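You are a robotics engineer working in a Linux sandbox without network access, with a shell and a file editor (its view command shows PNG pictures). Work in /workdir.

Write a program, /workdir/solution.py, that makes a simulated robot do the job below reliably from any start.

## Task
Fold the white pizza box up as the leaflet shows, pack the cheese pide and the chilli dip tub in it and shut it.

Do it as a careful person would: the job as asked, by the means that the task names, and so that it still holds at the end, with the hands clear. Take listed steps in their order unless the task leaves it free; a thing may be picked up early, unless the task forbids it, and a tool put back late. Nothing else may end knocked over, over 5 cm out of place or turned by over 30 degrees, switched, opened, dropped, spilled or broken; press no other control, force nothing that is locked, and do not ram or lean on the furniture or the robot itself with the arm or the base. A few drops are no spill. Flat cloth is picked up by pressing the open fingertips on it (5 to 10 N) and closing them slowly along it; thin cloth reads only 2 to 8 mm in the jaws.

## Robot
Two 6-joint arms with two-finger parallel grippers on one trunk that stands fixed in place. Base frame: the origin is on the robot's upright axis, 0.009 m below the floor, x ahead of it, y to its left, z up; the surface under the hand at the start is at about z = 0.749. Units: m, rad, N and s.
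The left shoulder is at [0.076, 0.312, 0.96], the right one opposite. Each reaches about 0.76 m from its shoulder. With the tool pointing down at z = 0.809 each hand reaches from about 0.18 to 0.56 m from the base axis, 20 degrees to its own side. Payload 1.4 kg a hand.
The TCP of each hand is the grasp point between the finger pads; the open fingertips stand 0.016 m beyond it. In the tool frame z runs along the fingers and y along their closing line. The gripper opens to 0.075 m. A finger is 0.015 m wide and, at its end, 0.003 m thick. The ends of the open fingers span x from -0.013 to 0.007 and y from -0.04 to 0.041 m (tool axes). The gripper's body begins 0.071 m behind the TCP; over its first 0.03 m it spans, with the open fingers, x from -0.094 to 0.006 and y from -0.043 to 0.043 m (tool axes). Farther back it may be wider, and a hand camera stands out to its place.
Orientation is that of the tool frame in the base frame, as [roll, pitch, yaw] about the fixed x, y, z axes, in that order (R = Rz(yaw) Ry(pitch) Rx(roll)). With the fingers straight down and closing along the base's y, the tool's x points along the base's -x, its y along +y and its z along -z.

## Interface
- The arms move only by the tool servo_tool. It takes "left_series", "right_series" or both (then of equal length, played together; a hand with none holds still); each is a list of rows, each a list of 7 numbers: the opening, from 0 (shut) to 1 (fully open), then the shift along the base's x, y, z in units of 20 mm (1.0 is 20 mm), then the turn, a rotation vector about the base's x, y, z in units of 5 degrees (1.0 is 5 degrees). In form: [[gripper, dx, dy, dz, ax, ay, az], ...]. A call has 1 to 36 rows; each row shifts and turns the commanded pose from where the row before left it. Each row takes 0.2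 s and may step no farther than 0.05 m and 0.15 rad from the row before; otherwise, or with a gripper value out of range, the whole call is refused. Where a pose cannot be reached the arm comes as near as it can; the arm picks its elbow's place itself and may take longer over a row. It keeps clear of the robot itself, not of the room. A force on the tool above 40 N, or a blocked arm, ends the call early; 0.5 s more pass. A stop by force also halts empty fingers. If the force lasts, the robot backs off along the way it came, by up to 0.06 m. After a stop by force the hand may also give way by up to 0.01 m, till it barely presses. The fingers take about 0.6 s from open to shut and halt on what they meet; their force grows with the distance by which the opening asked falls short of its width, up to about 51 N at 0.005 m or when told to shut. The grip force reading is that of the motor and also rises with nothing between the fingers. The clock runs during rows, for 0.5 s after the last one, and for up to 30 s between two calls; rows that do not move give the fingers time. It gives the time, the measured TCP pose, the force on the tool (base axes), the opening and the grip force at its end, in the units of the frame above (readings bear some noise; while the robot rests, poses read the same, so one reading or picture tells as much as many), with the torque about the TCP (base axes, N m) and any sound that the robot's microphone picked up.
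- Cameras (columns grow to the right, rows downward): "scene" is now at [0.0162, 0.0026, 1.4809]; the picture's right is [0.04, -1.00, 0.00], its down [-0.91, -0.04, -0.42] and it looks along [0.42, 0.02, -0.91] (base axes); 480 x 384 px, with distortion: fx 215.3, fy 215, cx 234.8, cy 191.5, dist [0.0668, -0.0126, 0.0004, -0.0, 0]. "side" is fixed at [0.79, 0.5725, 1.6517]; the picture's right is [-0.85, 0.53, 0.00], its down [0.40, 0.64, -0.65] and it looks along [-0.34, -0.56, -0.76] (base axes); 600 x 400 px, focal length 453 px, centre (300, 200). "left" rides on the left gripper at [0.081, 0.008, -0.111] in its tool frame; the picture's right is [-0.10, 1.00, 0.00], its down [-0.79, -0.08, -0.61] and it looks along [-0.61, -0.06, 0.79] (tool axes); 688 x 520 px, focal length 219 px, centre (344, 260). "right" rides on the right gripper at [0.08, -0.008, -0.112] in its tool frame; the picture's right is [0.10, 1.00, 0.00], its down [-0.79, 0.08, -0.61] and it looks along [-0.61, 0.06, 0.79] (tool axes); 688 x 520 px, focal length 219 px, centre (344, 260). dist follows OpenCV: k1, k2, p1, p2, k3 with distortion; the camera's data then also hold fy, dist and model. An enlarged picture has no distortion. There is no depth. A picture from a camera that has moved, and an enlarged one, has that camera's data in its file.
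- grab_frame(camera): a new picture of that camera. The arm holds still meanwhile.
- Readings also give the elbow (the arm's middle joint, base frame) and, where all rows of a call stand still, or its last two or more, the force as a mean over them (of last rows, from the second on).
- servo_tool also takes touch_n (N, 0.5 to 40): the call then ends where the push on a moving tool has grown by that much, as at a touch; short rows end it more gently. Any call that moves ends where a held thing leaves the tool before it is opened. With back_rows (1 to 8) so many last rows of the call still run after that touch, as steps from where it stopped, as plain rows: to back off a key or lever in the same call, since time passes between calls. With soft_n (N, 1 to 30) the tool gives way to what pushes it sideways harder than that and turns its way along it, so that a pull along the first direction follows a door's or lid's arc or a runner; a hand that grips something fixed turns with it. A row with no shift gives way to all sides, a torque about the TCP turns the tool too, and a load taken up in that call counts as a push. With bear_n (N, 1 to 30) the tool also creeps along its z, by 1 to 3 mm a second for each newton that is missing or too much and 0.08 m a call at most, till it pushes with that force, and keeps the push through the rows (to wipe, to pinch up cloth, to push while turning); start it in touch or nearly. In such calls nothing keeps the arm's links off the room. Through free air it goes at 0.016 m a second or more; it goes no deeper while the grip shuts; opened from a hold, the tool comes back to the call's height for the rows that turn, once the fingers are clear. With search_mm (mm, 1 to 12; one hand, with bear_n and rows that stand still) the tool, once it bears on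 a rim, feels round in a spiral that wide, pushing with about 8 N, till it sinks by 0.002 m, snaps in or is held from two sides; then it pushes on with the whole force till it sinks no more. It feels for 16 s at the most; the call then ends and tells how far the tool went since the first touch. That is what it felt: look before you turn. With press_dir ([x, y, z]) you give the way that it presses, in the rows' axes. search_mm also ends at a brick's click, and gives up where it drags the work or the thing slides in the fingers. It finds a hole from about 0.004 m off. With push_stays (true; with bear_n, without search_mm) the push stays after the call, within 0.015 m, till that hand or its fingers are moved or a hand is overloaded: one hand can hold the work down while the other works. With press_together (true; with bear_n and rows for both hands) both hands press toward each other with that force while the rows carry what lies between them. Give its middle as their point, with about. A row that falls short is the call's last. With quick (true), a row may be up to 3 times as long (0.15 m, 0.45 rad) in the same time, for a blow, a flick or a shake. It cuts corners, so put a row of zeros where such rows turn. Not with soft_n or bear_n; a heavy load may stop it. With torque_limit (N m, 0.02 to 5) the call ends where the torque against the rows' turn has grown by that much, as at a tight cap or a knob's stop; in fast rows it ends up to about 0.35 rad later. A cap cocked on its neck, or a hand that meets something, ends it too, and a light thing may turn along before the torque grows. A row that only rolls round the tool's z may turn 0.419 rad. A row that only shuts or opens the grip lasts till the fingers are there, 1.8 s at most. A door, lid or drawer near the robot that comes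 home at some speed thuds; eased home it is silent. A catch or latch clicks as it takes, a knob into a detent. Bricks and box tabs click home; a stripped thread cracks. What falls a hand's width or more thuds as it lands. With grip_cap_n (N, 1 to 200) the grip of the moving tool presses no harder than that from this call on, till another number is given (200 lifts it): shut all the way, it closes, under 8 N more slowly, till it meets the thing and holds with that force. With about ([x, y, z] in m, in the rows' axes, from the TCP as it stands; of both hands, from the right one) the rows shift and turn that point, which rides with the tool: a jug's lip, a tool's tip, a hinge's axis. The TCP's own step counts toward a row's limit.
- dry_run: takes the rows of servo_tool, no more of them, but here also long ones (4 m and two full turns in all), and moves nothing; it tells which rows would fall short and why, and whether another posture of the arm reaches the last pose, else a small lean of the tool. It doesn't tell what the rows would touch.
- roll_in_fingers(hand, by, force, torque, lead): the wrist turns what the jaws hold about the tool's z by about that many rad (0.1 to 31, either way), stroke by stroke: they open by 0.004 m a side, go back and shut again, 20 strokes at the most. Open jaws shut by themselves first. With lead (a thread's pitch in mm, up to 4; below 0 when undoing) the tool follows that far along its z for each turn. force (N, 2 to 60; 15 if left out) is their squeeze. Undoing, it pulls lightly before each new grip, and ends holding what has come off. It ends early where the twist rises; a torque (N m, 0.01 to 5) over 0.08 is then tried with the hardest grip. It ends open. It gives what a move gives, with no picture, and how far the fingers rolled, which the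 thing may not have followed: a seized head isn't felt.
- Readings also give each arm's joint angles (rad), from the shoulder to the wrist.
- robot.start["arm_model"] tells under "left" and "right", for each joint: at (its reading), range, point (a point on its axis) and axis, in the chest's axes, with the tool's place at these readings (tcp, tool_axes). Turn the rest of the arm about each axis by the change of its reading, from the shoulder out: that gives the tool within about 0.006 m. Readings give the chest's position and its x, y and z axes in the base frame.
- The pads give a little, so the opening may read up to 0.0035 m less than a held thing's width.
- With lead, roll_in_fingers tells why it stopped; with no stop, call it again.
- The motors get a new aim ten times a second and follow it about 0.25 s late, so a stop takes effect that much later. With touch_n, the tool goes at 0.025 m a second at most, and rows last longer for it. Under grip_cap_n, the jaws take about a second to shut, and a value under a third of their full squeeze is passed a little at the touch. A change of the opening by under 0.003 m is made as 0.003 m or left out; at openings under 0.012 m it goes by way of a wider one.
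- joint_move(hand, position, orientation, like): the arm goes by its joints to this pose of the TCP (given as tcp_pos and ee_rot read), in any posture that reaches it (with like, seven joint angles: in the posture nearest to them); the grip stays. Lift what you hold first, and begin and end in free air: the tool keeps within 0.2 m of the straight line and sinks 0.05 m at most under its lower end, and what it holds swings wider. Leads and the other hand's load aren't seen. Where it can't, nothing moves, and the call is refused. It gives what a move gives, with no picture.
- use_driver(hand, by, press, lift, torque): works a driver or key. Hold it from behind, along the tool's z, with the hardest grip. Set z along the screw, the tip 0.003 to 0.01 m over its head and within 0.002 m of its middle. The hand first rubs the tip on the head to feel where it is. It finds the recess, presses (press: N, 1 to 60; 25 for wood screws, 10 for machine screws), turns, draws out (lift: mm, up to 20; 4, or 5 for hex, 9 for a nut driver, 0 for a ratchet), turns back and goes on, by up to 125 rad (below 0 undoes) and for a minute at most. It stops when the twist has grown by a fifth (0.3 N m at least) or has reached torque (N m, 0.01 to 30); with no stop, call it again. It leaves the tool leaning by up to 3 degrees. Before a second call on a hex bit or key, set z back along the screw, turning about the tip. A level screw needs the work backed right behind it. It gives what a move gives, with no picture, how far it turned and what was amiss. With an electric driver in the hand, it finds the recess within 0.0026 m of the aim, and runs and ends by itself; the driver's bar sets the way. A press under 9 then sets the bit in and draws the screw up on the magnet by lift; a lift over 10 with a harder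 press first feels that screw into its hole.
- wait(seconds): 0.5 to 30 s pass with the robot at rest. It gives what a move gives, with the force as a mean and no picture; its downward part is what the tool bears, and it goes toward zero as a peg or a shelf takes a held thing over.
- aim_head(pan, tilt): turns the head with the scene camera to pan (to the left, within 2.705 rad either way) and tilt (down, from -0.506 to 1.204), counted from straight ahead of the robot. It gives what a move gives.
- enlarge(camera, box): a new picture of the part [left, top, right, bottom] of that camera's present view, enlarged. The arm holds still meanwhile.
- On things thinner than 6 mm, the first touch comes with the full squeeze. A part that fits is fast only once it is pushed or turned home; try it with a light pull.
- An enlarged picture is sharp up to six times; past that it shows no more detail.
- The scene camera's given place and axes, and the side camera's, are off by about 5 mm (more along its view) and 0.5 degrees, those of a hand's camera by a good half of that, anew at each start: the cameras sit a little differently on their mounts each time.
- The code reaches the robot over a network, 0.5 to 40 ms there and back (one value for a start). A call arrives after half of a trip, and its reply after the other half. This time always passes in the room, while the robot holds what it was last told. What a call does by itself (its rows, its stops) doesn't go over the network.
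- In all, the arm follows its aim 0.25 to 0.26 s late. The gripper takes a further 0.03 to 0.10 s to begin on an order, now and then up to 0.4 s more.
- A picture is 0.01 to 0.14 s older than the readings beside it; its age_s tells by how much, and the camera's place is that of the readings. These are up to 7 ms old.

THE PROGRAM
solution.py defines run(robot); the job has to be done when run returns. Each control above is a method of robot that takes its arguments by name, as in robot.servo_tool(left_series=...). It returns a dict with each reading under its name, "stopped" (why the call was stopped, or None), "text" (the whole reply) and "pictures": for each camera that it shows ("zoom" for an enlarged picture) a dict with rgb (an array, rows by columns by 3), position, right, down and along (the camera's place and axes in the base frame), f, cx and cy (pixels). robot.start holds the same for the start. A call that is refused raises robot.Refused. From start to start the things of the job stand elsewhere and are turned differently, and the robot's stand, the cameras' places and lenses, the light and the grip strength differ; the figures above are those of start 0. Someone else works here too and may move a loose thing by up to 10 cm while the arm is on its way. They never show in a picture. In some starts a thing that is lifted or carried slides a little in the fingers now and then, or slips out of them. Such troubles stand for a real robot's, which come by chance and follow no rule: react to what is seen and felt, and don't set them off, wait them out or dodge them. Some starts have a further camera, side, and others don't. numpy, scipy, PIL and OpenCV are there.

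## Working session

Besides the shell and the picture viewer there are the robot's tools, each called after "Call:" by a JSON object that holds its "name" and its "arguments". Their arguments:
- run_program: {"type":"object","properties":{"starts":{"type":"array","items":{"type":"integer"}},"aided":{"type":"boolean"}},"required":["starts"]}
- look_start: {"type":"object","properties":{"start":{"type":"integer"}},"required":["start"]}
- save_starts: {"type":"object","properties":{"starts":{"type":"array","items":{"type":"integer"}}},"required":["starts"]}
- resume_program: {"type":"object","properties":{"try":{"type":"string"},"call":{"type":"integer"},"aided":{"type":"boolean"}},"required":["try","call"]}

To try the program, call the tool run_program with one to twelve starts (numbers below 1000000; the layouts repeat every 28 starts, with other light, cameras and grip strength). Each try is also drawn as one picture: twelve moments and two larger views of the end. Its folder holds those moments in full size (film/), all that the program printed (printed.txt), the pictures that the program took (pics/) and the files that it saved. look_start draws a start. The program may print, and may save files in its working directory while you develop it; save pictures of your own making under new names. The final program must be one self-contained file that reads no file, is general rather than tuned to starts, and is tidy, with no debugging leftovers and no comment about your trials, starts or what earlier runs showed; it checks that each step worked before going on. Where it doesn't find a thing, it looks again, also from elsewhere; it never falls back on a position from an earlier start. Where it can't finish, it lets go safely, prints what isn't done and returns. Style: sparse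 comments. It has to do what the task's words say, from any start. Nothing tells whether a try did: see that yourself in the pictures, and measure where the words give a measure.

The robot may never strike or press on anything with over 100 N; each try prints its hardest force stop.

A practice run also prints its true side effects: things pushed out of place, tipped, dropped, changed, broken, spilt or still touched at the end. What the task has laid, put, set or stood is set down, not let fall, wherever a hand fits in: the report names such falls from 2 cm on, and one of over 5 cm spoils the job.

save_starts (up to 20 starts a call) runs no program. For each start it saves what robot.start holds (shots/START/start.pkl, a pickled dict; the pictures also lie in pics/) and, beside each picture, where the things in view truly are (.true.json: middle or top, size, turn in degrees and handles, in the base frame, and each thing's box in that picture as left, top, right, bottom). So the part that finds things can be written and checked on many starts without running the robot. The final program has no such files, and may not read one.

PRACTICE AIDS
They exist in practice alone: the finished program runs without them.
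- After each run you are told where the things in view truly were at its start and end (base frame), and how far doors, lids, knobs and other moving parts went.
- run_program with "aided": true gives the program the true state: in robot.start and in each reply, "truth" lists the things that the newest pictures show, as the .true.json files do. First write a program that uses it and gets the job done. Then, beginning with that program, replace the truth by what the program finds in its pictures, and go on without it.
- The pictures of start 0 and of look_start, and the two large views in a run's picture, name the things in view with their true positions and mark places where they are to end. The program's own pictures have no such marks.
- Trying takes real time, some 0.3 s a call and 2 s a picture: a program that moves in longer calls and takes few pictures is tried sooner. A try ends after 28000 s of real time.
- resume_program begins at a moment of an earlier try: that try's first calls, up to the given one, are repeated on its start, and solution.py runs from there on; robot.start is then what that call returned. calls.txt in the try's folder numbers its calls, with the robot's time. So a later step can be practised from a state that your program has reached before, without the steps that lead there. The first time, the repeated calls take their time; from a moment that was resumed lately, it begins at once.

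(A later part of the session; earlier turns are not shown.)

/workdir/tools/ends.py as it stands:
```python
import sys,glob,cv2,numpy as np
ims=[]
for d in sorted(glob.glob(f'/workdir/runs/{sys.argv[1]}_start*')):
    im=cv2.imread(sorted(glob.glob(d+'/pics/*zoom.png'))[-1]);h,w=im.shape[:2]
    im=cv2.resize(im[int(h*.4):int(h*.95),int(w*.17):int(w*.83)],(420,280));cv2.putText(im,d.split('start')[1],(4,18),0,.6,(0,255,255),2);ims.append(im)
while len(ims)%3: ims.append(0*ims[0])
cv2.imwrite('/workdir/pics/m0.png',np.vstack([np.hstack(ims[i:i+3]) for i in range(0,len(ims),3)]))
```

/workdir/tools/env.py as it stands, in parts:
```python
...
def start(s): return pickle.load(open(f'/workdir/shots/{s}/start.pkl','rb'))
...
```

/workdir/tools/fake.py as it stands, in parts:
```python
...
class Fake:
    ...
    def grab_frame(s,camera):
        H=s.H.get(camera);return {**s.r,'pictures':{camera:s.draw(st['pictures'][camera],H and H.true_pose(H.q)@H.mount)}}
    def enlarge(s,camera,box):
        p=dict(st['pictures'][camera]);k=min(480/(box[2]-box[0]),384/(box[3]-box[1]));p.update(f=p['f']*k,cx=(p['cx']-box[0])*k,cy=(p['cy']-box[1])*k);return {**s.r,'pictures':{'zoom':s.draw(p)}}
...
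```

View /workdir/pics/m0.png

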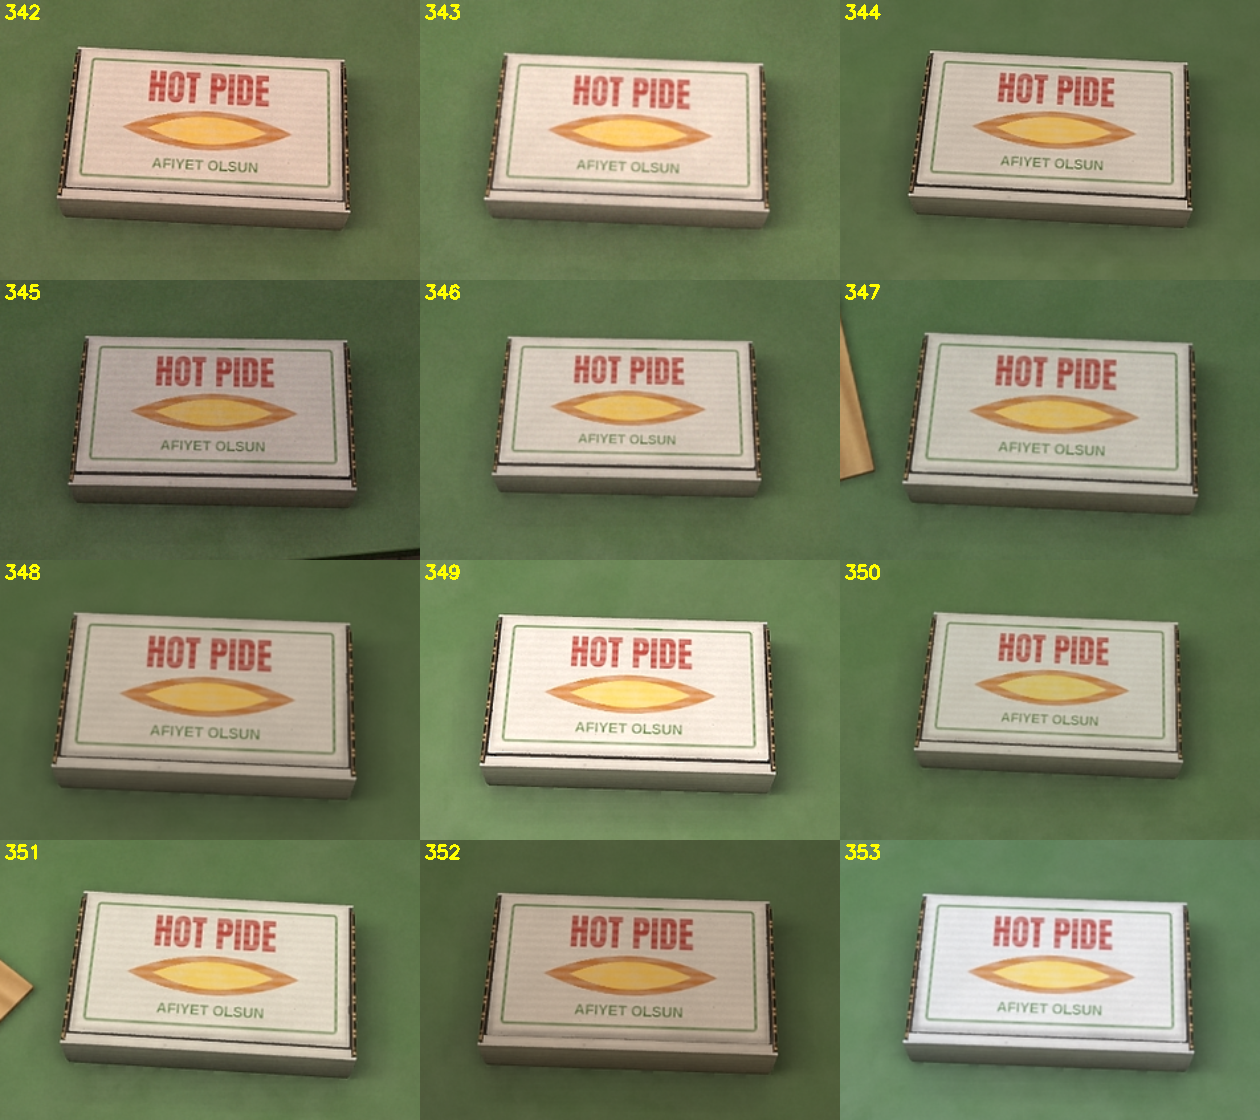

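Call:
{"name": "run_program", "arguments": {"starts": [354,355,357,358,359,360,361,362,363,364,365,366]}}

```text
start 354: the program ran to its end; ended at 1042 s after 462 calls; force stops 1, the hardest at 40 N; side effects: none; picture: runs/103_start354/film.png
truly, at the start (base frame, m): white pizza box middle [0.412, 0.117, 0.738], turned -95.0 degrees; cheese pide middle [0.512, 0.446, 0.754], turned 29.0 degrees; white pizza box inside top [0.413, 0.117, 0.74], turned -95.0 degrees; chilli dip tub middle [0.343, -0.12, 0.753], turned 70.0 degrees; pide board middle [0.512, 0.446, 0.74], turned -59.0 degrees; white pizza box left front ear middle [0.327, 0.268, 0.738], turned to -0.0 degrees (shut 90.0, open 0.0); white pizza box left side middle [0.423, 0.261, 0.738], turned to 0.0 degrees (shut 90.0, open 0.0)
truly, at the end (base frame, m): white pizza box middle [0.372, -0.001, 0.738], turned -92.0 degrees; cheese pide middle [0.369, 0.004, 0.751], turned -98.0 degrees; white pizza box inside top [0.374, -0.001, 0.74], turned -92.0 degrees; chilli dip tub middle [0.402, -0.07, 0.756], turned -23.0 degrees; pide board middle [0.512, 0.446, 0.74], turned -59.0 degrees
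truly, parts that move: white pizza box left front ear turns from 90 (shut) to 0 (open) degrees: -0 at the start, -25.6 to 152.8 on the way, 89.6 at the end; white pizza box left side turns from 90 (shut) to 0 (open) degrees: 0 at the start, 0 to 145.2 on the way, 89.6 at the end; white pizza box front wall turns from 90 (shut) to 0 (open) degrees: -0 at the start, -0 to 91.2 on the way, 89.3 at the end; white pizza box wall top turns from 90 (shut) to 0 (open) degrees: -0 at the start, -0 to 97.4 on the way, 88.9 at the end; white pizza box back wall turns from 90 (shut) to 0 (open) degrees: -0 at the start, -0.9 to 90.5 on the way, 88.5 at the end; white pizza box inner wall turns from 90 (shut) to 0 (open) degrees: -0 at the start, -0 to 109.6 on the way, 90.2 at the end; white pizza box left back ear turns from 90 (shut) to 0 (open) degrees: 0 at the start, -25.6 to 154.1 on the way, 90 at the end; white pizza box right side turns from 90 (shut) to 0 (open) degrees: 0 at the start, 0 to 146.3 on the way, 90.5 at the end
Trouble (lay the box ready): the arm stopped short: stopped in row 11 (right hand): the force on the tool passed its limit at 40 N (the readings are from after the stop); the commanded pose is now the measured one
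The box is folded, packed and shut.

start 355: the program ran to its end; ended at 1067 s after 470 calls; force stops 0; side effects: none; picture: runs/103_start355/film.png
truly, at the start (base frame, m): white pizza box middle [0.42, 0.006, 0.75], turned -110.0 degrees; cheese pide middle [0.479, 0.305, 0.765], turned -33.0 degrees; white pizza box inside top [0.422, 0.005, 0.751], turned -110.0 degrees; chilli dip tub middle [0.444, -0.301, 0.764], turned -154.0 degrees; white pizza box inner wall middle [0.283, 0.055, 0.75], turned to -0.0 degrees (shut 90.0, open 0.0); white pizza box wall top middle [0.307, 0.046, 0.75], turned to -0.0 degrees (shut 90.0, open 0.0); white pizza box front wall middle [0.331, 0.038, 0.75], turned to -0.0 degrees (shut 90.0, open 0.0); white pizza box left front ear middle [0.377, 0.174, 0.75], turned to -0.0 degrees (shut 90.0, open 0.0); white pizza box left side middle [0.469, 0.142, 0.75], turned to 0.0 degrees (shut 90.0, open 0.0); white pizza box right front ear middle [0.281, -0.097, 0.75], turned to -0.0 degrees (shut 90.0, open 0.0); white pizza box back wall middle [0.509, -0.026, 0.75], turned to -0.0 degrees (shut 90.0, open 0.0); white pizza box left back ear middle [0.557, 0.11, 0.75], turned to 0.0 degrees (shut 90.0, open 0.0); pide board middle [0.479, 0.305, 0.751], turned -121.0 degrees; white pizza box right side middle [0.372, -0.13, 0.75], turned to 0.0 degrees (shut 90.0, open 0.0); white pizza box right back ear middle [0.46, -0.161, 0.75], turned to 0.0 degrees (shut 90.0, open 0.0); white pizza box lid middle [0.593, -0.056, 0.75], turned to -0.0 degrees (shut 90.0, open 0.0)
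truly, at the end (base frame, m): white pizza box middle [0.367, -0.001, 0.75], turned -92.0 degrees; cheese pide middle [0.363, 0.009, 0.762], turned -98.0 degrees; white pizza box inside top [0.368, -0.001, 0.751], turned -92.0 degrees; chilli dip tub middle [0.396, -0.075, 0.767], turned -156.0 degrees; pide board middle [0.479, 0.305, 0.751], turned -121.0 degrees
truly, parts that move: white pizza box inner wall turns from 90 (shut) to 0 (open) degrees: -0 at the start, -0 to 110.6 on the way, 92.2 at the end; white pizza box wall top turns from 90 (shut) to 0 (open) degrees: -0 at the start, -0 to 96.9 on the way, 86.9 at the end; white pizza box front wall turns from 90 (shut) to 0 (open) degrees: -0 at the start, -0 to 91.4 on the way, 89.4 at the end; white pizza box left front ear turns from 90 (shut) to 0 (open) degrees: -0 at the start, -27.4 to 152.8 on the way, 89.6 at the end; white pizza box left side turns from 90 (shut) to 0 (open) degrees: 0 at the start, 0 to 145.8 on the way, 89.7 at the end; white pizza box right front ear turns from 90 (shut) to 0 (open) degrees: -0 at the start, -43.6 to 153.4 on the way, 89.6 at the end; white pizza box back wall turns from 90 (shut) to 0 (open) degrees: -0 at the start, -0.9 to 90.6 on the way, 87.3 at the end; white pizza box left back ear turns from 90 (shut) to 0 (open) degrees: 0 at the start, -27.4 to 153.3 on the way, 90 at the end
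The box is folded, packed and shut.

start 357: the program ran to its end; ended at 946 s after 427 calls; force stops 0; side effects: none; picture: runs/103_start357/film.png
truly, at the start (base frame, m): white pizza box middle [0.422, -0.096, 0.732], turned -102.0 degrees; cheese pide middle [0.508, 0.236, 0.747], turned 167.0 degrees; white pizza box inside top [0.424, -0.097, 0.733], turned -102.0 degrees; chilli dip tub middle [0.372, -0.317, 0.746], turned -107.0 degrees; white pizza box left front ear middle [0.359, 0.065, 0.732], turned to -0.0 degrees (shut 90.0, open 0.0); white pizza box left side middle [0.453, 0.044, 0.732], turned to 0.0 degrees (shut 90.0, open 0.0); white pizza box inner wall middle [0.28, -0.065, 0.732], turned to -0.0 degrees (shut 90.0, open 0.0); white pizza box wall top middle [0.305, -0.07, 0.732], turned to -0.0 degrees (shut 90.0, open 0.0); white pizza box right front ear middle [0.297, -0.216, 0.732], turned to -0.0 degrees (shut 90.0, open 0.0); white pizza box front wall middle [0.33, -0.076, 0.732], turned to -0.0 degrees (shut 90.0, open 0.0); white pizza box right side middle [0.391, -0.237, 0.732], turned to 0.0 degrees (shut 90.0, open 0.0); pide board middle [0.508, 0.236, 0.733], turned 79.0 degrees; white pizza box left back ear middle [0.545, 0.024, 0.732], turned to 0.0 degrees (shut 90.0, open 0.0); white pizza box right back ear middle [0.483, -0.257, 0.732], turned to 0.0 degrees (shut 90.0, open 0.0); white pizza box back wall middle [0.514, -0.117, 0.732], turned to -0.0 degrees (shut 90.0, open 0.0); white pizza box right lid wing middle [0.575, -0.267, 0.732], turned to 0.0 degrees (shut 90.0, open 0.0)
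truly, at the end (base frame, m): white pizza box middle [0.365, 0.004, 0.732], turned -92.0 degrees; cheese pide middle [0.361, 0.014, 0.744], turned 82.0 degrees; white pizza box inside top [0.366, 0.004, 0.733], turned -92.0 degrees; chilli dip tub middle [0.394, -0.065, 0.749], turned -108.0 degrees
truly, parts that move: white pizza box left front ear turns from 90 (shut) to 0 (open) degrees: -0 at the start, -27.9 to 152.9 on the way, 89.6 at the end; white pizza box left side turns from 90 (shut) to 0 (open) degrees: 0 at the start, 0 to 146.4 on the way, 90.5 at the end; white pizza box inner wall turns from 90 (shut) to 0 (open) degrees: -0 at the start, -0 to 108.7 on the way, 91.3 at the end; white pizza box wall top turns from 90 (shut) to 0 (open) degrees: -0 at the start, -0 to 98.1 on the way, 87.8 at the end; white pizza box right front ear turns from 90 (shut) to 0 (open) degrees: -0 at the start, -31.6 to 153 on the way, 89.6 at the end; white pizza box front wall turns from 90 (shut) to 0 (open) degrees: -0 at the start, -0 to 91.5 on the way, 89.3 at the end; white pizza box right side turns from 90 (shut) to 0 (open) degrees: 0 at the start, 0 to 147.5 on the way, 89.7 at the end; white pizza box left back ear turns from 90 (shut) to 0 (open) degrees: 0 at the start, -27.9 to 148.1 on the way, 86.9 at the end
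The box is folded, packed and shut.

start 358: the program ran to its end; ended at 1005 s after 448 calls; force stops 0; side effects: none; picture: runs/103_start358/film.png
truly, at the start (base frame, m): white pizza box middle [0.436, -0.026, 0.743], turned -110.0 degrees; cheese pide middle [0.458, 0.376, 0.758], turned -125.0 degrees; white pizza box inside top [0.438, -0.027, 0.744], turned -110.0 degrees; chilli dip tub middle [0.398, -0.252, 0.757], turned -40.0 degrees; white pizza box left front ear middle [0.393, 0.142, 0.743], turned to -0.0 degrees (shut 90.0, open 0.0); white pizza box left side middle [0.484, 0.11, 0.743], turned to 0.0 degrees (shut 90.0, open 0.0); white pizza box inner wall middle [0.299, 0.022, 0.743], turned to -0.0 degrees (shut 90.0, open 0.0); white pizza box wall top middle [0.323, 0.014, 0.743], turned to -0.0 degrees (shut 90.0, open 0.0); white pizza box front wall middle [0.347, 0.005, 0.743], turned to -0.0 degrees (shut 90.0, open 0.0); pide board middle [0.458, 0.376, 0.744], turned 147.0 degrees; white pizza box left back ear middle [0.573, 0.078, 0.743], turned to 0.0 degrees (shut 90.0, open 0.0); white pizza box back wall middle [0.525, -0.058, 0.743], turned to -0.0 degrees (shut 90.0, open 0.0); white pizza box right front ear middle [0.297, -0.13, 0.743], turned to -0.0 degrees (shut 90.0, open 0.0); white pizza box left lid wing middle [0.656, 0.038, 0.743], turned to 0.0 degrees (shut 90.0, open 0.0); white pizza box right back ear middle [0.476, -0.193, 0.743], turned to 0.0 degrees (shut 90.0, open 0.0); white pizza box right side middle [0.388, -0.162, 0.743], turned to 0.0 degrees (shut 90.0, open 0.0)
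truly, at the end (base frame, m): white pizza box middle [0.381, -0.002, 0.743], turned -92.0 degrees; cheese pide middle [0.381, 0.007, 0.755], turned 81.0 degrees; white pizza box inside top [0.383, -0.002, 0.744], turned -92.0 degrees; chilli dip tub middle [0.414, -0.075, 0.76], turned -42.0 degrees; pide board middle [0.458, 0.376, 0.744], turned 147.0 degrees
truly, parts that move: white pizza box left front ear turns from 90 (shut) to 0 (open) degrees: -0 at the start, -28.3 to 152.6 on the way, 89.6 at the end; white pizza box left side turns from 90 (shut) to 0 (open) degrees: 0 at the start, 0 to 146.7 on the way, 89.6 at the end; white pizza box inner wall turns from 90 (shut) to 0 (open) degrees: -0 at the start, -0 to 110.2 on the way, 91.1 at the end; white pizza box wall top turns from 90 (shut) to 0 (open) degrees: -0 at the start, -0 to 96.9 on the way, 87.9 at the end; white pizza box front wall turns from 90 (shut) to 0 (open) degrees: -0 at the start, -0 to 91.1 on the way, 89.3 at the end; white pizza box left back ear turns from 90 (shut) to 0 (open) degrees: 0 at the start, -28.2 to 151.8 on the way, 89.5 at the end; white pizza box back wall turns from 90 (shut) to 0 (open) degrees: -0 at the start, -0.9 to 88.6 on the way, 88.4 at the end; white pizza box right front ear turns from 90 (shut) to 0 (open) degrees: -0 at the start, -28.3 to 152.4 on the way, 89.6 at the end
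The box is folded, packed and shut.

start 359: the program ran to its end; ended at 981 s after 438 calls; force stops 0; side effects: none; picture: runs/103_start359/film.png
truly, at the start (base frame, m): white pizza box middle [0.399, 0.067, 0.734], turned -77.0 degrees; cheese pide middle [0.49, 0.376, 0.749], turned -150.0 degrees; white pizza box inside top [0.401, 0.068, 0.735], turned -77.0 degrees; chilli dip tub middle [0.292, -0.165, 0.748], turned 27.0 degrees; pide board middle [0.49, 0.376, 0.735], turned 122.0 degrees; white pizza box right front ear middle [0.339, -0.095, 0.734], turned to -0.0 degrees (shut 90.0, open 0.0); white pizza box left side middle [0.366, 0.208, 0.734], turned to 0.0 degrees (shut 90.0, open 0.0); white pizza box right side middle [0.433, -0.073, 0.734], turned to 0.0 degrees (shut 90.0, open 0.0); white pizza box left front ear middle [0.272, 0.185, 0.734], turned to -0.0 degrees (shut 90.0, open 0.0); white pizza box left back ear middle [0.457, 0.229, 0.734], turned to 0.0 degrees (shut 90.0, open 0.0)
truly, at the end (base frame, m): white pizza box middle [0.38, -0.004, 0.734], turned -93.0 degrees; cheese pide middle [0.381, 0.007, 0.746], turned 80.0 degrees; white pizza box inside top [0.382, -0.004, 0.735], turned -93.0 degrees; chilli dip tub middle [0.41, -0.075, 0.751], turned -6.0 degrees; pide board middle [0.49, 0.376, 0.735], turned 122.0 degrees
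truly, parts that move: white pizza box right front ear turns from 90 (shut) to 0 (open) degrees: -0 at the start, -27 to 152.7 on the way, 89.6 at the end; white pizza box left side turns from 90 (shut) to 0 (open) degrees: 0 at the start, 0 to 144.4 on the way, 89.5 at the end; white pizza box right side turns from 90 (shut) to 0 (open) degrees: 0 at the start, 0 to 145.7 on the way, 90.3 at the end; white pizza box left front ear turns from 90 (shut) to 0 (open) degrees: -0 at the start, -23.4 to 153.1 on the way, 89.6 at the end; white pizza box left back ear turns from 90 (shut) to 0 (open) degrees: 0 at the start, -23.3 to 156 on the way, 90.5 at the end; white pizza box back wall turns from 90 (shut) to 0 (open) degrees: -0 at the start, -0.9 to 90.2 on the way, 90 at the end; white pizza box front wall turns from 90 (shut) to 0 (open) degrees: -0 at the start, -0 to 91.4 on the way, 89.4 at the end; white pizza box wall top turns from 90 (shut) to 0 (open) degrees: -0 at the start, -0 to 97 on the way, 85 at the end
The box is folded, packed and shut.

start 360: the program ran to its end; ended at 1098 s after 479 calls; force stops 0; side effects: none; picture: runs/103_start360/film.png
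truly, at the start (base frame, m): white pizza box middle [0.441, 0.001, 0.748], turned -113.0 degrees; cheese pide middle [0.455, 0.398, 0.764], turned 172.0 degrees; white pizza box inside top [0.442, 0.001, 0.75], turned -113.0 degrees; chilli dip tub middle [0.36, -0.221, 0.763], turned -122.0 degrees; white pizza box left front ear middle [0.408, 0.172, 0.748], turned to -0.0 degrees (shut 90.0, open 0.0); white pizza box inner wall middle [0.307, 0.058, 0.748], turned to -0.0 degrees (shut 90.0, open 0.0); white pizza box wall top middle [0.33, 0.048, 0.748], turned to -0.0 degrees (shut 90.0, open 0.0); white pizza box front wall middle [0.354, 0.038, 0.748], turned to -0.0 degrees (shut 90.0, open 0.0); white pizza box left side middle [0.497, 0.134, 0.748], turned to 0.0 degrees (shut 90.0, open 0.0); white pizza box right front ear middle [0.295, -0.093, 0.748], turned to -0.0 degrees (shut 90.0, open 0.0); white pizza box right side middle [0.384, -0.131, 0.748], turned to 0.0 degrees (shut 90.0, open 0.0); white pizza box left back ear middle [0.583, 0.097, 0.748], turned to 0.0 degrees (shut 90.0, open 0.0); pide board middle [0.455, 0.398, 0.75], turned 84.0 degrees; white pizza box back wall middle [0.528, -0.036, 0.748], turned to -0.0 degrees (shut 90.0, open 0.0); white pizza box right back ear middle [0.471, -0.168, 0.748], turned to 0.0 degrees (shut 90.0, open 0.0); white pizza box left lid wing middle [0.665, 0.052, 0.748], turned to 0.0 degrees (shut 90.0, open 0.0)
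truly, at the end (base frame, m): white pizza box middle [0.379, -0.001, 0.748], turned -93.0 degrees; cheese pide middle [0.369, 0.008, 0.761], turned 78.0 degrees; white pizza box inside top [0.381, -0.001, 0.75], turned -93.0 degrees; chilli dip tub middle [0.405, -0.073, 0.766], turned -106.0 degrees; pide board middle [0.455, 0.398, 0.75], turned 84.0 degrees
truly, parts that move: white pizza box left front ear turns from 90 (shut) to 0 (open) degrees: -0 at the start, -70.5 to 157.9 on the way, 89.6 at the end; white pizza box inner wall turns from 90 (shut) to 0 (open) degrees: -0 at the start, -0 to 109.5 on the way, 89.1 at the end; white pizza box wall top turns from 90 (shut) to 0 (open) degrees: -0 at the start, -0 to 98.1 on the way, 90 at the end; white pizza box front wall turns from 90 (shut) to 0 (open) degrees: -0 at the start, -0 to 90.9 on the way, 89.3 at the end; white pizza box left side turns from 90 (shut) to 0 (open) degrees: 0 at the start, 0 to 158.2 on the way, 90.9 at the end; white pizza box right front ear turns from 90 (shut) to 0 (open) degrees: -0 at the start, -35.1 to 152.8 on the way, 89.6 at the end; white pizza box right side turns from 90 (shut) to 0 (open) degrees: 0 at the start, 0 to 148.4 on the way, 90.6 at the end; white pizza box left back ear turns from 90 (shut) to 0 (open) degrees: 0 at the start, -70.5 to 152.7 on the way, 89.9 at the end
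The box is folded, packed and shut.

start 361: the program ran to its end; ended at 1034 s after 464 calls; force stops 0; side effects: none; picture: runs/103_start361/film.png
truly, at the start (base frame, m): white pizza box middle [0.47, -0.112, 0.736], turned -96.0 degrees; cheese pide middle [0.39, 0.215, 0.752], turned -36.0 degrees; white pizza box inside top [0.471, -0.112, 0.738], turned -96.0 degrees; chilli dip tub middle [0.371, -0.325, 0.751], turned -95.0 degrees; white pizza box left front ear middle [0.388, 0.041, 0.736], turned to -0.0 degrees (shut 90.0, open 0.0); pide board middle [0.39, 0.215, 0.738], turned -124.0 degrees; white pizza box left side middle [0.484, 0.031, 0.736], turned to 0.0 degrees (shut 90.0, open 0.0); white pizza box inner wall middle [0.325, -0.097, 0.736], turned to 0.0 degrees (shut 90.0, open 0.0); white pizza box wall top middle [0.35, -0.1, 0.736], turned to -0.0 degrees (shut 90.0, open 0.0); white pizza box right front ear middle [0.359, -0.246, 0.736], turned to -0.0 degrees (shut 90.0, open 0.0); white pizza box front wall middle [0.376, -0.103, 0.736], turned to -0.0 degrees (shut 90.0, open 0.0); white pizza box right side middle [0.455, -0.256, 0.736], turned to 0.0 degrees (shut 90.0, open 0.0); white pizza box left back ear middle [0.578, 0.021, 0.736], turned to 0.0 degrees (shut 90.0, open 0.0); white pizza box right back ear middle [0.548, -0.265, 0.736], turned to 0.0 degrees (shut 90.0, open 0.0); white pizza box back wall middle [0.563, -0.122, 0.736], turned to -0.0 degrees (shut 90.0, open 0.0); white pizza box left lid wing middle [0.669, 0.002, 0.736], turned to 0.0 degrees (shut 90.0, open 0.0)
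truly, at the end (base frame, m): white pizza box middle [0.382, -0.04, 0.736], turned -95.0 degrees; cheese pide middle [0.381, -0.03, 0.749], turned -101.0 degrees; white pizza box inside top [0.384, -0.04, 0.738], turned -95.0 degrees; chilli dip tub middle [0.41, -0.112, 0.754], turned -71.0 degrees; pide board middle [0.391, 0.215, 0.738], turned -124.0 degrees; white pizza box right side middle [0.371, -0.161, 0.759], turned to 89.7 degrees (shut 90.0, open 0.0); white pizza box right lid wing middle [0.376, -0.158, 0.763], turned to 87.8 degrees (shut 90.0, open 0.0); white pizza box right front ear middle [0.305, -0.127, 0.759], turned to 89.6 degrees (shut 90.0, open 0.0)
truly, parts that move: white pizza box left front ear turns from 90 (shut) to 0 (open) degrees: -0 at the start, -23.6 to 153.1 on the way, 89.6 at the end; white pizza box left side turns from 90 (shut) to 0 (open) degrees: 0 at the start, 0 to 144.5 on the way, 89.6 at the end; white pizza box inner wall turns from 90 (shut) to 0 (open) degrees: 0 at the start, 0 to 109.8 on the way, 92 at the end; white pizza box wall top turns from 90 (shut) to 0 (open) degrees: -0 at the start, -0 to 98 on the way, 87.1 at the end; white pizza box right front ear turns from 90 (shut) to 0 (open) degrees: -0 at the start, -27.9 to 158.3 on the way, 89.6 at the end; white pizza box front wall turns from 90 (shut) to 0 (open) degrees: -0 at the start, -0 to 91.5 on the way, 89.3 at the end; white pizza box right side turns from 90 (shut) to 0 (open) degrees: 0 at the start, 0 to 146.5 on the way, 89.7 at the end; white pizza box left back ear turns from 90 (shut) to 0 (open) degrees: 0 at the start, -23.6 to 153.8 on the way, 90.6 at the end
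The box is folded, packed and shut.

start 362: the program ran to its end; ended at 973 s after 437 calls; force stops 0; side effects: none; picture: runs/103_start362/film.png
truly, at the start (base frame, m): white pizza box middle [0.44, 0.039, 0.745], turned -67.0 degrees; cheese pide middle [0.572, 0.343, 0.761], turned -163.0 degrees; white pizza box inside top [0.441, 0.04, 0.747], turned -67.0 degrees; chilli dip tub middle [0.458, -0.224, 0.76], turned 105.0 degrees; white pizza box inner wall middle [0.306, -0.018, 0.745], turned to -0.0 degrees (shut 90.0, open 0.0); white pizza box wall top middle [0.329, -0.008, 0.745], turned to -0.0 degrees (shut 90.0, open 0.0); white pizza box front wall middle [0.353, 0.002, 0.745], turned to -0.0 degrees (shut 90.0, open 0.0); white pizza box right front ear middle [0.407, -0.131, 0.745], turned to -0.0 degrees (shut 90.0, open 0.0); white pizza box left front ear middle [0.294, 0.134, 0.745], turned to -0.0 degrees (shut 90.0, open 0.0); white pizza box right side middle [0.496, -0.093, 0.745], turned to 0.0 degrees (shut 90.0, open 0.0); white pizza box left side middle [0.383, 0.172, 0.745], turned to 0.0 degrees (shut 90.0, open 0.0); white pizza box back wall middle [0.526, 0.077, 0.745], turned to -0.0 degrees (shut 90.0, open 0.0); white pizza box right back ear middle [0.582, -0.056, 0.745], turned to 0.0 degrees (shut 90.0, open 0.0); pide board middle [0.572, 0.343, 0.747], turned 109.0 degrees; white pizza box left back ear middle [0.469, 0.209, 0.745], turned to 0.0 degrees (shut 90.0, open 0.0)
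truly, at the end (base frame, m): white pizza box middle [0.378, -0.01, 0.745], turned -93.0 degrees; cheese pide middle [0.377, -0.002, 0.758], turned 82.0 degrees; white pizza box inside top [0.379, -0.01, 0.747], turned -93.0 degrees; chilli dip tub middle [0.408, -0.083, 0.763], turned 100.0 degrees; white pizza box right side middle [0.372, -0.131, 0.768], turned to 90.3 degrees (shut 90.0, open 0.0)
truly, parts that move: white pizza box inner wall turns from 90 (shut) to 0 (open) degrees: -0 at the start, -0 to 109.4 on the way, 92 at the end; white pizza box wall top turns from 90 (shut) to 0 (open) degrees: -0 at the start, -0 to 97.5 on the way, 87.1 at the end; white pizza box front wall turns from 90 (shut) to 0 (open) degrees: -0 at the start, -0 to 91.2 on the way, 89.3 at the end; white pizza box right front ear turns from 90 (shut) to 0 (open) degrees: -0 at the start, -27.9 to 153.1 on the way, 89.6 at the end; white pizza box left front ear turns from 90 (shut) to 0 (open) degrees: -0 at the start, -29.6 to 153.1 on the way, 89.6 at the end; white pizza box right side turns from 90 (shut) to 0 (open) degrees: 0 at the start, 0 to 146.4 on the way, 90.3 at the end; white pizza box left side turns from 90 (shut) to 0 (open) degrees: 0 at the start, 0 to 147 on the way, 89.6 at the end; white pizza box back wall turns from 90 (shut) to 0 (open) degrees: -0 at the start, -0.9 to 90.5 on the way, 88.7 at the end
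The box is folded, packed and shut.

start 363: the program ran to its end; ended at 983 s after 444 calls; force stops 0; side effects: none; picture: runs/103_start363/film.png
truly, at the start (base frame, m): white pizza box middle [0.429, 0.151, 0.737], turned -81.0 degrees; cheese pide middle [0.439, 0.486, 0.753], turned 140.0 degrees; white pizza box inside top [0.431, 0.152, 0.739], turned -81.0 degrees; chilli dip tub middle [0.401, -0.09, 0.752], turned -53.0 degrees; pide board middle [0.439, 0.486, 0.739], turned 52.0 degrees; white pizza box left front ear middle [0.31, 0.278, 0.737], turned to -0.0 degrees (shut 90.0, open 0.0); white pizza box left side middle [0.405, 0.294, 0.737], turned to 0.0 degrees (shut 90.0, open 0.0)
truly, at the end (base frame, m): white pizza box middle [0.388, -0.005, 0.737], turned -93.0 degrees; cheese pide middle [0.383, 0.003, 0.75], turned 82.0 degrees; white pizza box inside top [0.39, -0.005, 0.739], turned -93.0 degrees; chilli dip tub middle [0.419, -0.075, 0.755], turned -85.0 degrees; pide board middle [0.439, 0.486, 0.739], turned 52.0 degrees
truly, parts that move: white pizza box left front ear turns from 90 (shut) to 0 (open) degrees: -0 at the start, -25.7 to 152.8 on the way, 89.6 at the end; white pizza box left side turns from 90 (shut) to 0 (open) degrees: 0 at the start, 0 to 145.2 on the way, 89.6 at the end; white pizza box left back ear turns from 90 (shut) to 0 (open) degrees: 0 at the start, -25.7 to 155.5 on the way, 91.6 at the end; white pizza box front wall turns from 90 (shut) to 0 (open) degrees: -0 at the start, -0 to 91.3 on the way, 89.4 at the end; white pizza box wall top turns from 90 (shut) to 0 (open) degrees: -0 at the start, -0 to 97.3 on the way, 86.4 at the end; white pizza box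 inner wall turns from 90 (shut) to 0 (open) degrees: 0 at the start, 0 to 110 on the way, 92.6 at the end; white pizza box back wall turns from 90 (shut) to 0 (open) degrees: -0 at the start, -0.8 to 90.4 on the way, 89.2 at the end; white pizza box right side turns from 90 (shut) to 0 (open) degrees: 0 at the start, 0 to 145.1 on the way, 90.5 at the end
The box is folded, packed and shut.

start 364: the program ran to its end; ended at 1064 s after 472 calls; force stops 0; side effects: none; picture: runs/103_start364/film.png
truly, at the start (base frame, m): white pizza box middle [0.357, 0.023, 0.741], turned -119.0 degrees; cheese pide middle [0.429, 0.323, 0.756], turned -116.0 degrees; white pizza box inside top [0.359, 0.022, 0.742], turned -119.0 degrees; chilli dip tub middle [0.379, -0.265, 0.755], turned -159.0 degrees; white pizza box right side middle [0.287, -0.103, 0.741], turned to 0.0 degrees (shut 90.0, open 0.0); white pizza box right back ear middle [0.368, -0.149, 0.741], turned to 0.0 degrees (shut 90.0, open 0.0); white pizza box right front ear middle [0.202, -0.055, 0.741], turned to -0.0 degrees (shut 90.0, open 0.0); white pizza box back wall middle [0.439, -0.024, 0.741], turned to -0.0 degrees (shut 90.0, open 0.0); white pizza box right lid wing middle [0.454, -0.185, 0.741], turned to 0.0 degrees (shut 90.0, open 0.0); white pizza box front wall middle [0.275, 0.069, 0.741], turned to -0.0 degrees (shut 90.0, open 0.0); white pizza box wall top middle [0.253, 0.082, 0.741], turned to -0.0 degrees (shut 90.0, open 0.0); white pizza box lid middle [0.517, -0.067, 0.741], turned to -0.0 degrees (shut 90.0, open 0.0); white pizza box inner wall middle [0.231, 0.094, 0.741], turned to -0.0 degrees (shut 90.0, open 0.0); pide board middle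 [0.429, 0.323, 0.742], turned 156.0 degrees; white pizza box lid flap middle [0.591, -0.109, 0.741], turned to 0.0 degrees (shut 90.0, open 0.0); white pizza box left side middle [0.428, 0.148, 0.741], turned to 0.0 degrees (shut 90.0, open 0.0)
truly, at the end (base frame, m): white pizza box middle [0.37, -0.006, 0.741], turned -93.0 degrees; cheese pide middle [0.367, 0.002, 0.753], turned 82.0 degrees; white pizza box inside top [0.372, -0.006, 0.742], turned -93.0 degrees; chilli dip tub middle [0.398, -0.078, 0.758], turned -162.0 degrees; pide board middle [0.429, 0.323, 0.742], turned 156.0 degrees
truly, parts that move: white pizza box right side turns from 90 (shut) to 0 (open) degrees: 0 at the start, 0 to 146.6 on the way, 89.8 at the end; white pizza box right back ear turns from 90 (shut) to 0 (open) degrees: 0 at the start, -27.9 to 153.4 on the way, 89.4 at the end; white pizza box right front ear turns from 90 (shut) to 0 (open) degrees: -0 at the start, -27.9 to 152.3 on the way, 89.6 at the end; white pizza box back wall turns from 90 (shut) to 0 (open) degrees: -0 at the start, -0.9 to 89.5 on the way, 88.5 at the end; white pizza box right lid wing turns from 90 (shut) to 0 (open) degrees: 0 at the start, 0 to 148.1 on the way, 88.2 at the end; white pizza box front wall turns from 90 (shut) to 0 (open) degrees: -0 at the start, -0 to 90.9 on the way, 89.4 at the end; white pizza box wall top turns from 90 (shut) to 0 (open) degrees: -0 at the start, -0 to 96.8 on the way, 86 at the end; white pizza box lid turns from 90 (shut) to 0 (open) degrees: -0 at the start, -0.6 to 94.4 on the way, 94.4 at the end
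The box is folded, packed and shut.

start 365: the program ran to its end; ended at 1008 s after 446 calls; force stops 0; side effects: none; picture: runs/103_start365/film.png
truly, at the start (base frame, m): white pizza box middle [0.426, 0.102, 0.74], turned -81.0 degrees; cheese pide middle [0.324, 0.422, 0.755], turned -149.0 degrees; white pizza box inside top [0.428, 0.102, 0.741], turned -81.0 degrees; chilli dip tub middle [0.295, -0.131, 0.754], turned -69.0 degrees; white pizza box right front ear middle [0.354, -0.056, 0.74], turned to -0.0 degrees (shut 90.0, open 0.0); white pizza box inner wall middle [0.283, 0.078, 0.74], turned to 0.0 degrees (shut 90.0, open 0.0); white pizza box wall top middle [0.308, 0.082, 0.74], turned to -0.0 degrees (shut 90.0, open 0.0); white pizza box front wall middle [0.333, 0.087, 0.74], turned to -0.0 degrees (shut 90.0, open 0.0); white pizza box right side middle [0.45, -0.04, 0.74], turned to 0.0 degrees (shut 90.0, open 0.0); white pizza box left front ear middle [0.307, 0.228, 0.74], turned to -0.0 degrees (shut 90.0, open 0.0); white pizza box left side middle [0.403, 0.244, 0.74], turned to 0.0 degrees (shut 90.0, open 0.0); pide board middle [0.324, 0.422, 0.741], turned 123.0 degrees; white pizza box right back ear middle [0.542, -0.025, 0.74], turned to 0.0 degrees (shut 90.0, open 0.0); white pizza box left back ear middle [0.495, 0.259, 0.74], turned to 0.0 degrees (shut 90.0, open 0.0); white pizza box back wall middle [0.519, 0.117, 0.74], turned to -0.0 degrees (shut 90.0, open 0.0); white pizza box left lid wing middle [0.588, 0.265, 0.74], turned to 0.0 degrees (shut 90.0, open 0.0)
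truly, at the end (base frame, m): white pizza box middle [0.367, -0.002, 0.74], turned -92.0 degrees; cheese pide middle [0.364, 0.004, 0.752], turned 81.0 degrees; white pizza box inside top [0.369, -0.002, 0.741], turned -92.0 degrees; chilli dip tub middle [0.397, -0.073, 0.757], turned -162.0 degrees; pide board middle [0.324, 0.422, 0.741], turned 123.0 degrees
truly, parts that move: white pizza box right front ear turns from 90 (shut) to 0 (open) degrees: -0 at the start, -27.9 to 152.4 on the way, 89.6 at the end; white pizza box inner wall turns from 90 (shut) to 0 (open) degrees: 0 at the start, 0 to 110 on the way, 91.2 at the end; white pizza box wall top turns from 90 (shut) to 0 (open) degrees: -0 at the start, -0 to 98 on the way, 87.9 at the end; white pizza box front wall turns from 90 (shut) to 0 (open) degrees: -0 at the start, -0 to 90.9 on the way, 89.3 at the end; white pizza box right side turns from 90 (shut) to 0 (open) degrees: 0 at the start, 0 to 146.6 on the way, 90.2 at the end; white pizza box left front ear turns from 90 (shut) to 0 (open) degrees: -0 at the start, -28.4 to 153.1 on the way, 89.6 at the end; white pizza box left side turns from 90 (shut) to 0 (open) degrees: 0 at the start, 0 to 146.7 on the way, 89.6 at the end; white pizza box right back ear turns from 90 (shut) to 0 (open) degrees: 0 at the start, -27.9 to 155.2 on the way, 89.4 at the end
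The box is folded, packed and shut.

start 366: the program ran to its end; ended at 1182 s after 517 calls; force stops 0; side effects: none; picture: runs/103_start366/film.png
truly, at the start (base frame, m): white pizza box middle [0.384, 0.061, 0.737], turned -103.0 degrees; cheese pide middle [0.397, 0.396, 0.752], turned -73.0 degrees; white pizza box inside top [0.385, 0.061, 0.738], turned -103.0 degrees; chilli dip tub middle [0.461, -0.186, 0.751], turned -146.0 degrees; white pizza box left front ear middle [0.321, 0.223, 0.737], turned to -0.0 degrees (shut 90.0, open 0.0); white pizza box wall top middle [0.267, 0.087, 0.737], turned to -0.0 degrees (shut 90.0, open 0.0); white pizza box front wall middle [0.292, 0.082, 0.737], turned to -0.0 degrees (shut 90.0, open 0.0); white pizza box inner wall middle [0.242, 0.093, 0.737], turned to -0.0 degrees (shut 90.0, open 0.0); white pizza box left side middle [0.415, 0.202, 0.737], turned to 0.0 degrees (shut 90.0, open 0.0); white pizza box left back ear middle [0.507, 0.181, 0.737], turned to 0.0 degrees (shut 90.0, open 0.0); white pizza box back wall middle [0.476, 0.04, 0.737], turned to -0.0 degrees (shut 90.0, open 0.0); white pizza box right front ear middle [0.258, -0.058, 0.737], turned to -0.0 degrees (shut 90.0, open 0.0); white pizza box right side middle [0.352, -0.08, 0.737], turned to 0.0 degrees (shut 90.0, open 0.0); pide board middle [0.397, 0.396, 0.738], turned -161.0 degrees; white pizza box right back ear middle [0.444, -0.1, 0.737], turned to 0.0 degrees (shut 90.0, open 0.0); white pizza box left lid wing middle [0.595, 0.151, 0.737], turned to 0.0 degrees (shut 90.0, open 0.0)
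truly, at the end (base frame, m): white pizza box middle [0.377, 0.001, 0.737], turned -89.0 degrees; cheese pide middle [0.374, 0.008, 0.749], turned -96.0 degrees; white pizza box inside top [0.379, 0.001, 0.738], turned -89.0 degrees; chilli dip tub middle [0.406, -0.069, 0.754], turned -173.0 degrees; pide board middle [0.397, 0.396, 0.738], turned -161.0 degrees
truly, parts that move: white pizza box left front ear turns from 90 (shut) to 0 (open) degrees: -0 at the start, -41.2 to 153.1 on the way, 89.6 at the end; white pizza box wall top turns from 90 (shut) to 0 (open) degrees: -0 at the start, -0 to 97.9 on the way, 88.6 at the end; white pizza box front wall turns from 90 (shut) to 0 (open) degrees: -0 at the start, -0 to 90.8 on the way, 89.3 at the end; white pizza box inner wall turns from 90 (shut) to 0 (open) degrees: -0 at the start, -0 to 108.4 on the way, 90.4 at the end; white pizza box left side turns from 90 (shut) to 0 (open) degrees: 0 at the start, 0 to 149.8 on the way, 89.1 at the end; white pizza box left back ear turns from 90 (shut) to 0 (open) degrees: 0 at the start, -41.1 to 153.1 on the way, 90.1 at the end; white pizza box back wall turns from 90 (shut) to 0 (open) degrees: -0 at the start, -0.9 to 90.6 on the way, 48.5 at the end; white pizza box right front ear turns from 90 (shut) to 0 (open) degrees: -0 at the start, -51.7 to 152.8 on the way, 89.6 at the end
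Trouble (shut the box): the right hand is held up
Trouble (shut the box): the right hand is held up
Trouble (shut the box): the right hand is held up
Trouble (shut the box): the right hand is held up
Not done, from this step on: shut the box (it did not work in 4 tries).
```

```bash
cd /workdir && ls runs/103_start366/pics | grep png | tail -22 | tr '\n' ' '; tail -n 80 runs/103_start366/calls.txt | awk '{printf "%s:%s:%s ", $1,$2,substr($4,1,3)}'; echo; sed -n 66,100p runs/103_start354/calls.txt | awk '{printf "%s:%s:%s ", $1,$2,substr($4,1,3)}'; ls runs/103_start354/pics | grep png | sed -n 24,42p | tr '\n' ' '; cat tools/mont.py; python3 tools/ends.py 103
```

```text
495_zoom.png 499_left.png 503_zoom.png 504_scene.png 505_zoom.png 508_left.png 518_zoom.png 519_zoom.png 522_left.png 527_zoom.png 528_scene.png 529_zoom.png 532_left.png 542_zoom.png 543_zoom.png 546_left.png 551_zoom.png 552_scene.png 553_zoom.png 556_left.png 566_zoom.png 567_zoom.png 438:976.5:ser 439:978.7:ser 440:980.6:ser 441:982.5:ser 442:988.2:ser 443:991.4:ser 444:991.4:enl 445:992.8:enl 446:1002.0:ser 447:1003.0:wai 448:1003.0:gra 449:1006.0:ser 450:1008.0:ser 451:1012.3:ser 452:1012.3:enl 453:1012.7:gra 454:1012.8:enl 455:1019.1:ser 456:1020.1:wai 457:1020.1:gra 458:1022.2:ser 459:1024.7:ser 460:1029.6:ser 461:1035.9:ser 462:1038.0:ser 463:1040.0:ser 464:1041.9:ser 465:1047.6:ser 466:1051.0:ser 467:1051.0:enl 468:1052.3:enl 469:1061.6:ser 470:1062.7:wai 471:1062.7:gra 472:1065.7:ser 473:1067.6:ser 474:1072.0:ser 475:1072.0:enl 476:1072.4:gra 477:1072.4:enl 478:1078.7:ser 479:1079.7:wai 480:1079.7:gra 481:1081.8:ser 482:1084.4:ser 483:1089.3:ser 484:1095.6:ser 485:1097.8:ser 486:1099.7:ser 487:1101.6:ser 488:1107.3:ser 489:1110.7:ser 490:1110.7:enl 491:1112.0:enl 492:1121.7:ser 493:1122.7:wai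 494:1122.7:gra 495:1125.8:ser 496:1127.7:ser 497:1132.0:ser 498:1132.1:enl 499:1132.4:gra 500:1132.5:enl 501:1140.0:ser 502:1141.0:wai 503:1141.0:gra 504:1143.1:ser 505:1145.7:ser 506:1150.6:ser 507:1156.9:ser 508:1159.1:ser 509:1161.0:ser 510:1162.9:ser 511:1168.6:ser 512:1172.6:ser 513:1172.6:enl 514:1174.1:enl 515:1180.0:ser 516:1181.0:ser 517:1181.9:ser 
66:102.6:ser 67:102.6:gra 68:102.7:enl 69:107.5:ser 70:108.5:wai 71:108.6:gra 72:110.6:ser 73:113.1:ser 74:115.1:wai 75:116.1:ser 76:119.2:ser 77:120.7:ser 78:123.3:ser 79:126.4:ser 80:131.9:ser 81:133.0:wai 82:133.0:gra 83:135.7:ser 84:138.4:ser 85:140.6:ser 86:144.1:ser 87:144.8:joi 88:149.2:ser 89:149.9:joi 90:149.9:enl 91:150.3:gra 92:150.9:enl 93:151.1:gra 94:151.2:enl 95:156.5:ser 96:157.5:wai 97:157.5:gra 98:160.2:ser 99:161.8:ser 100:163.3:ser 073_right.png 076_right.png 080_right.png 083_scene.png 084_zoom.png 088_right.png 102_right.png 112_zoom.png 113_scene.png 114_zoom.png 115_scene.png 116_zoom.png 119_right.png 125_zoom.png 126_scene.png 127_zoom.png 130_right.png 136_zoom.png 137_scene.png import sys,numpy as np
from PIL import Image,ImageDraw
# usage: mont.py out cols scale files...
out,cols,scale=sys.argv[1],int(sys.argv[2]),float(sys.argv[3])
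ims=[Image.open(f).convert('RGB') for f in sys.argv[4:]]
ims=[i.resize((int(i.width*scale),int(i.height*scale)),Image.LANCZOS) for i in ims]
w=max(i.width for i in ims);h=max(i.height for i in ims)
rows=(len(ims)+cols-1)//cols
M=Image.new('RGB',(w*cols,h*rows))
for k,(i,f) in enumerate(zip(ims,sys.argv[4:])):
    ImageDraw.Draw(i).text((3,3),f.split('/')[-1],fill=(255,255,0))
    M.paste(i,((k%cols)*w,(k//cols)*h))
M.save(out)
```

View /workdir/pics/m0.png

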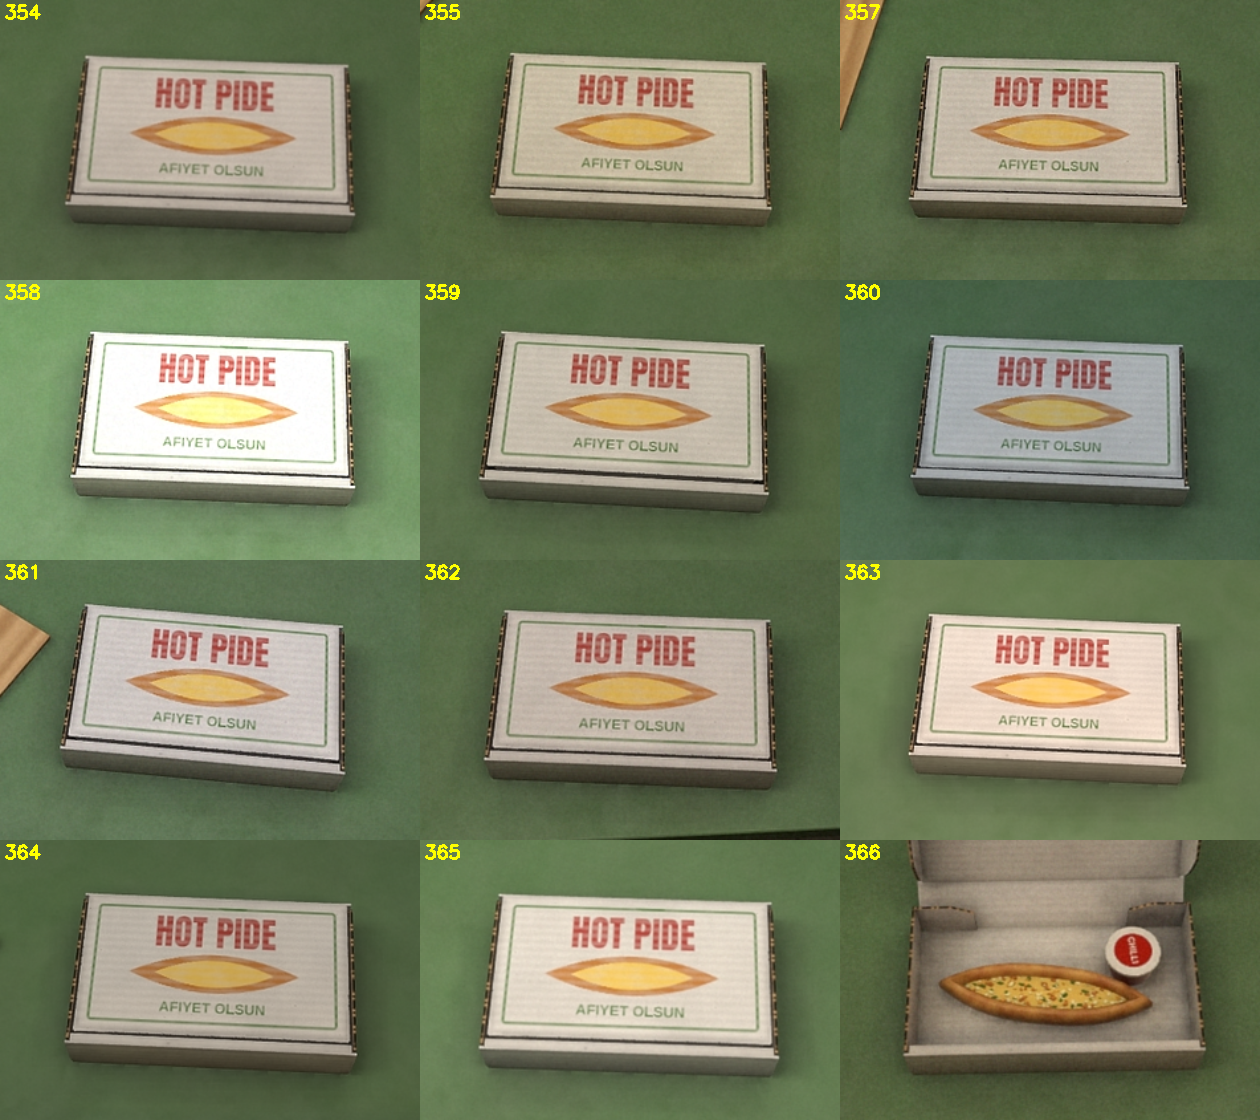

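```bash
cd /workdir && ls runs/103_start366/pics | grep png | tail -52 | head -30 | tr '\n' ' '; sed -n 428,438p runs/103_start366/calls.txt | awk '{printf "%s:%s:%s ", $1,$2,substr($4,1,3)}'; cd runs/103_start366/pics; python3 ../../../tools/mont.py /workdir/pics/m0.png 3 0.7 $(ls *zoom.png | awk -F_ '$1<490' | tail -n 2 | head -n 1) 495_zoom.png 567_zoom.png; cd /workdir; cat > solution.py <<'E'
def run(robot):
    print(robot.start['text'])
    T={}
    for c in ('scene','left','right','side'):
        try: r=robot.grab_frame(camera=c)
        except Exception as e: print(e);continue
        for t in r.get('truth') or []: T[t['name']]=t
    r=robot.enlarge(camera='scene',box=[150,110,330,260])
    for t in T.values(): print(t['name'][16:],t.get('centre'),t.get('yaw'),t.get('tilt'),t.get('now'))
E
```

```text
364_left.png 370_zoom.png 373_right.png 382_zoom.png 385_left.png 400_zoom.png 404_right.png 419_zoom.png 422_right.png 436_zoom.png 437_scene.png 438_zoom.png 441_left.png 447_zoom.png 448_zoom.png 449_scene.png 450_zoom.png 453_left.png 462_zoom.png 463_scene.png 464_zoom.png 465_zoom.png 466_scene.png 467_zoom.png 470_right.png 479_zoom.png 480_scene.png 481_zoom.png 484_left.png 494_zoom.png 428:949.9:ser 429:949.9:enl 430:950.2:gra 431:950.3:enl 432:956.6:ser 433:957.6:wai 434:957.6:gra 435:959.7:ser 436:962.5:ser 437:968.8:ser 438:976.5:ser 
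```

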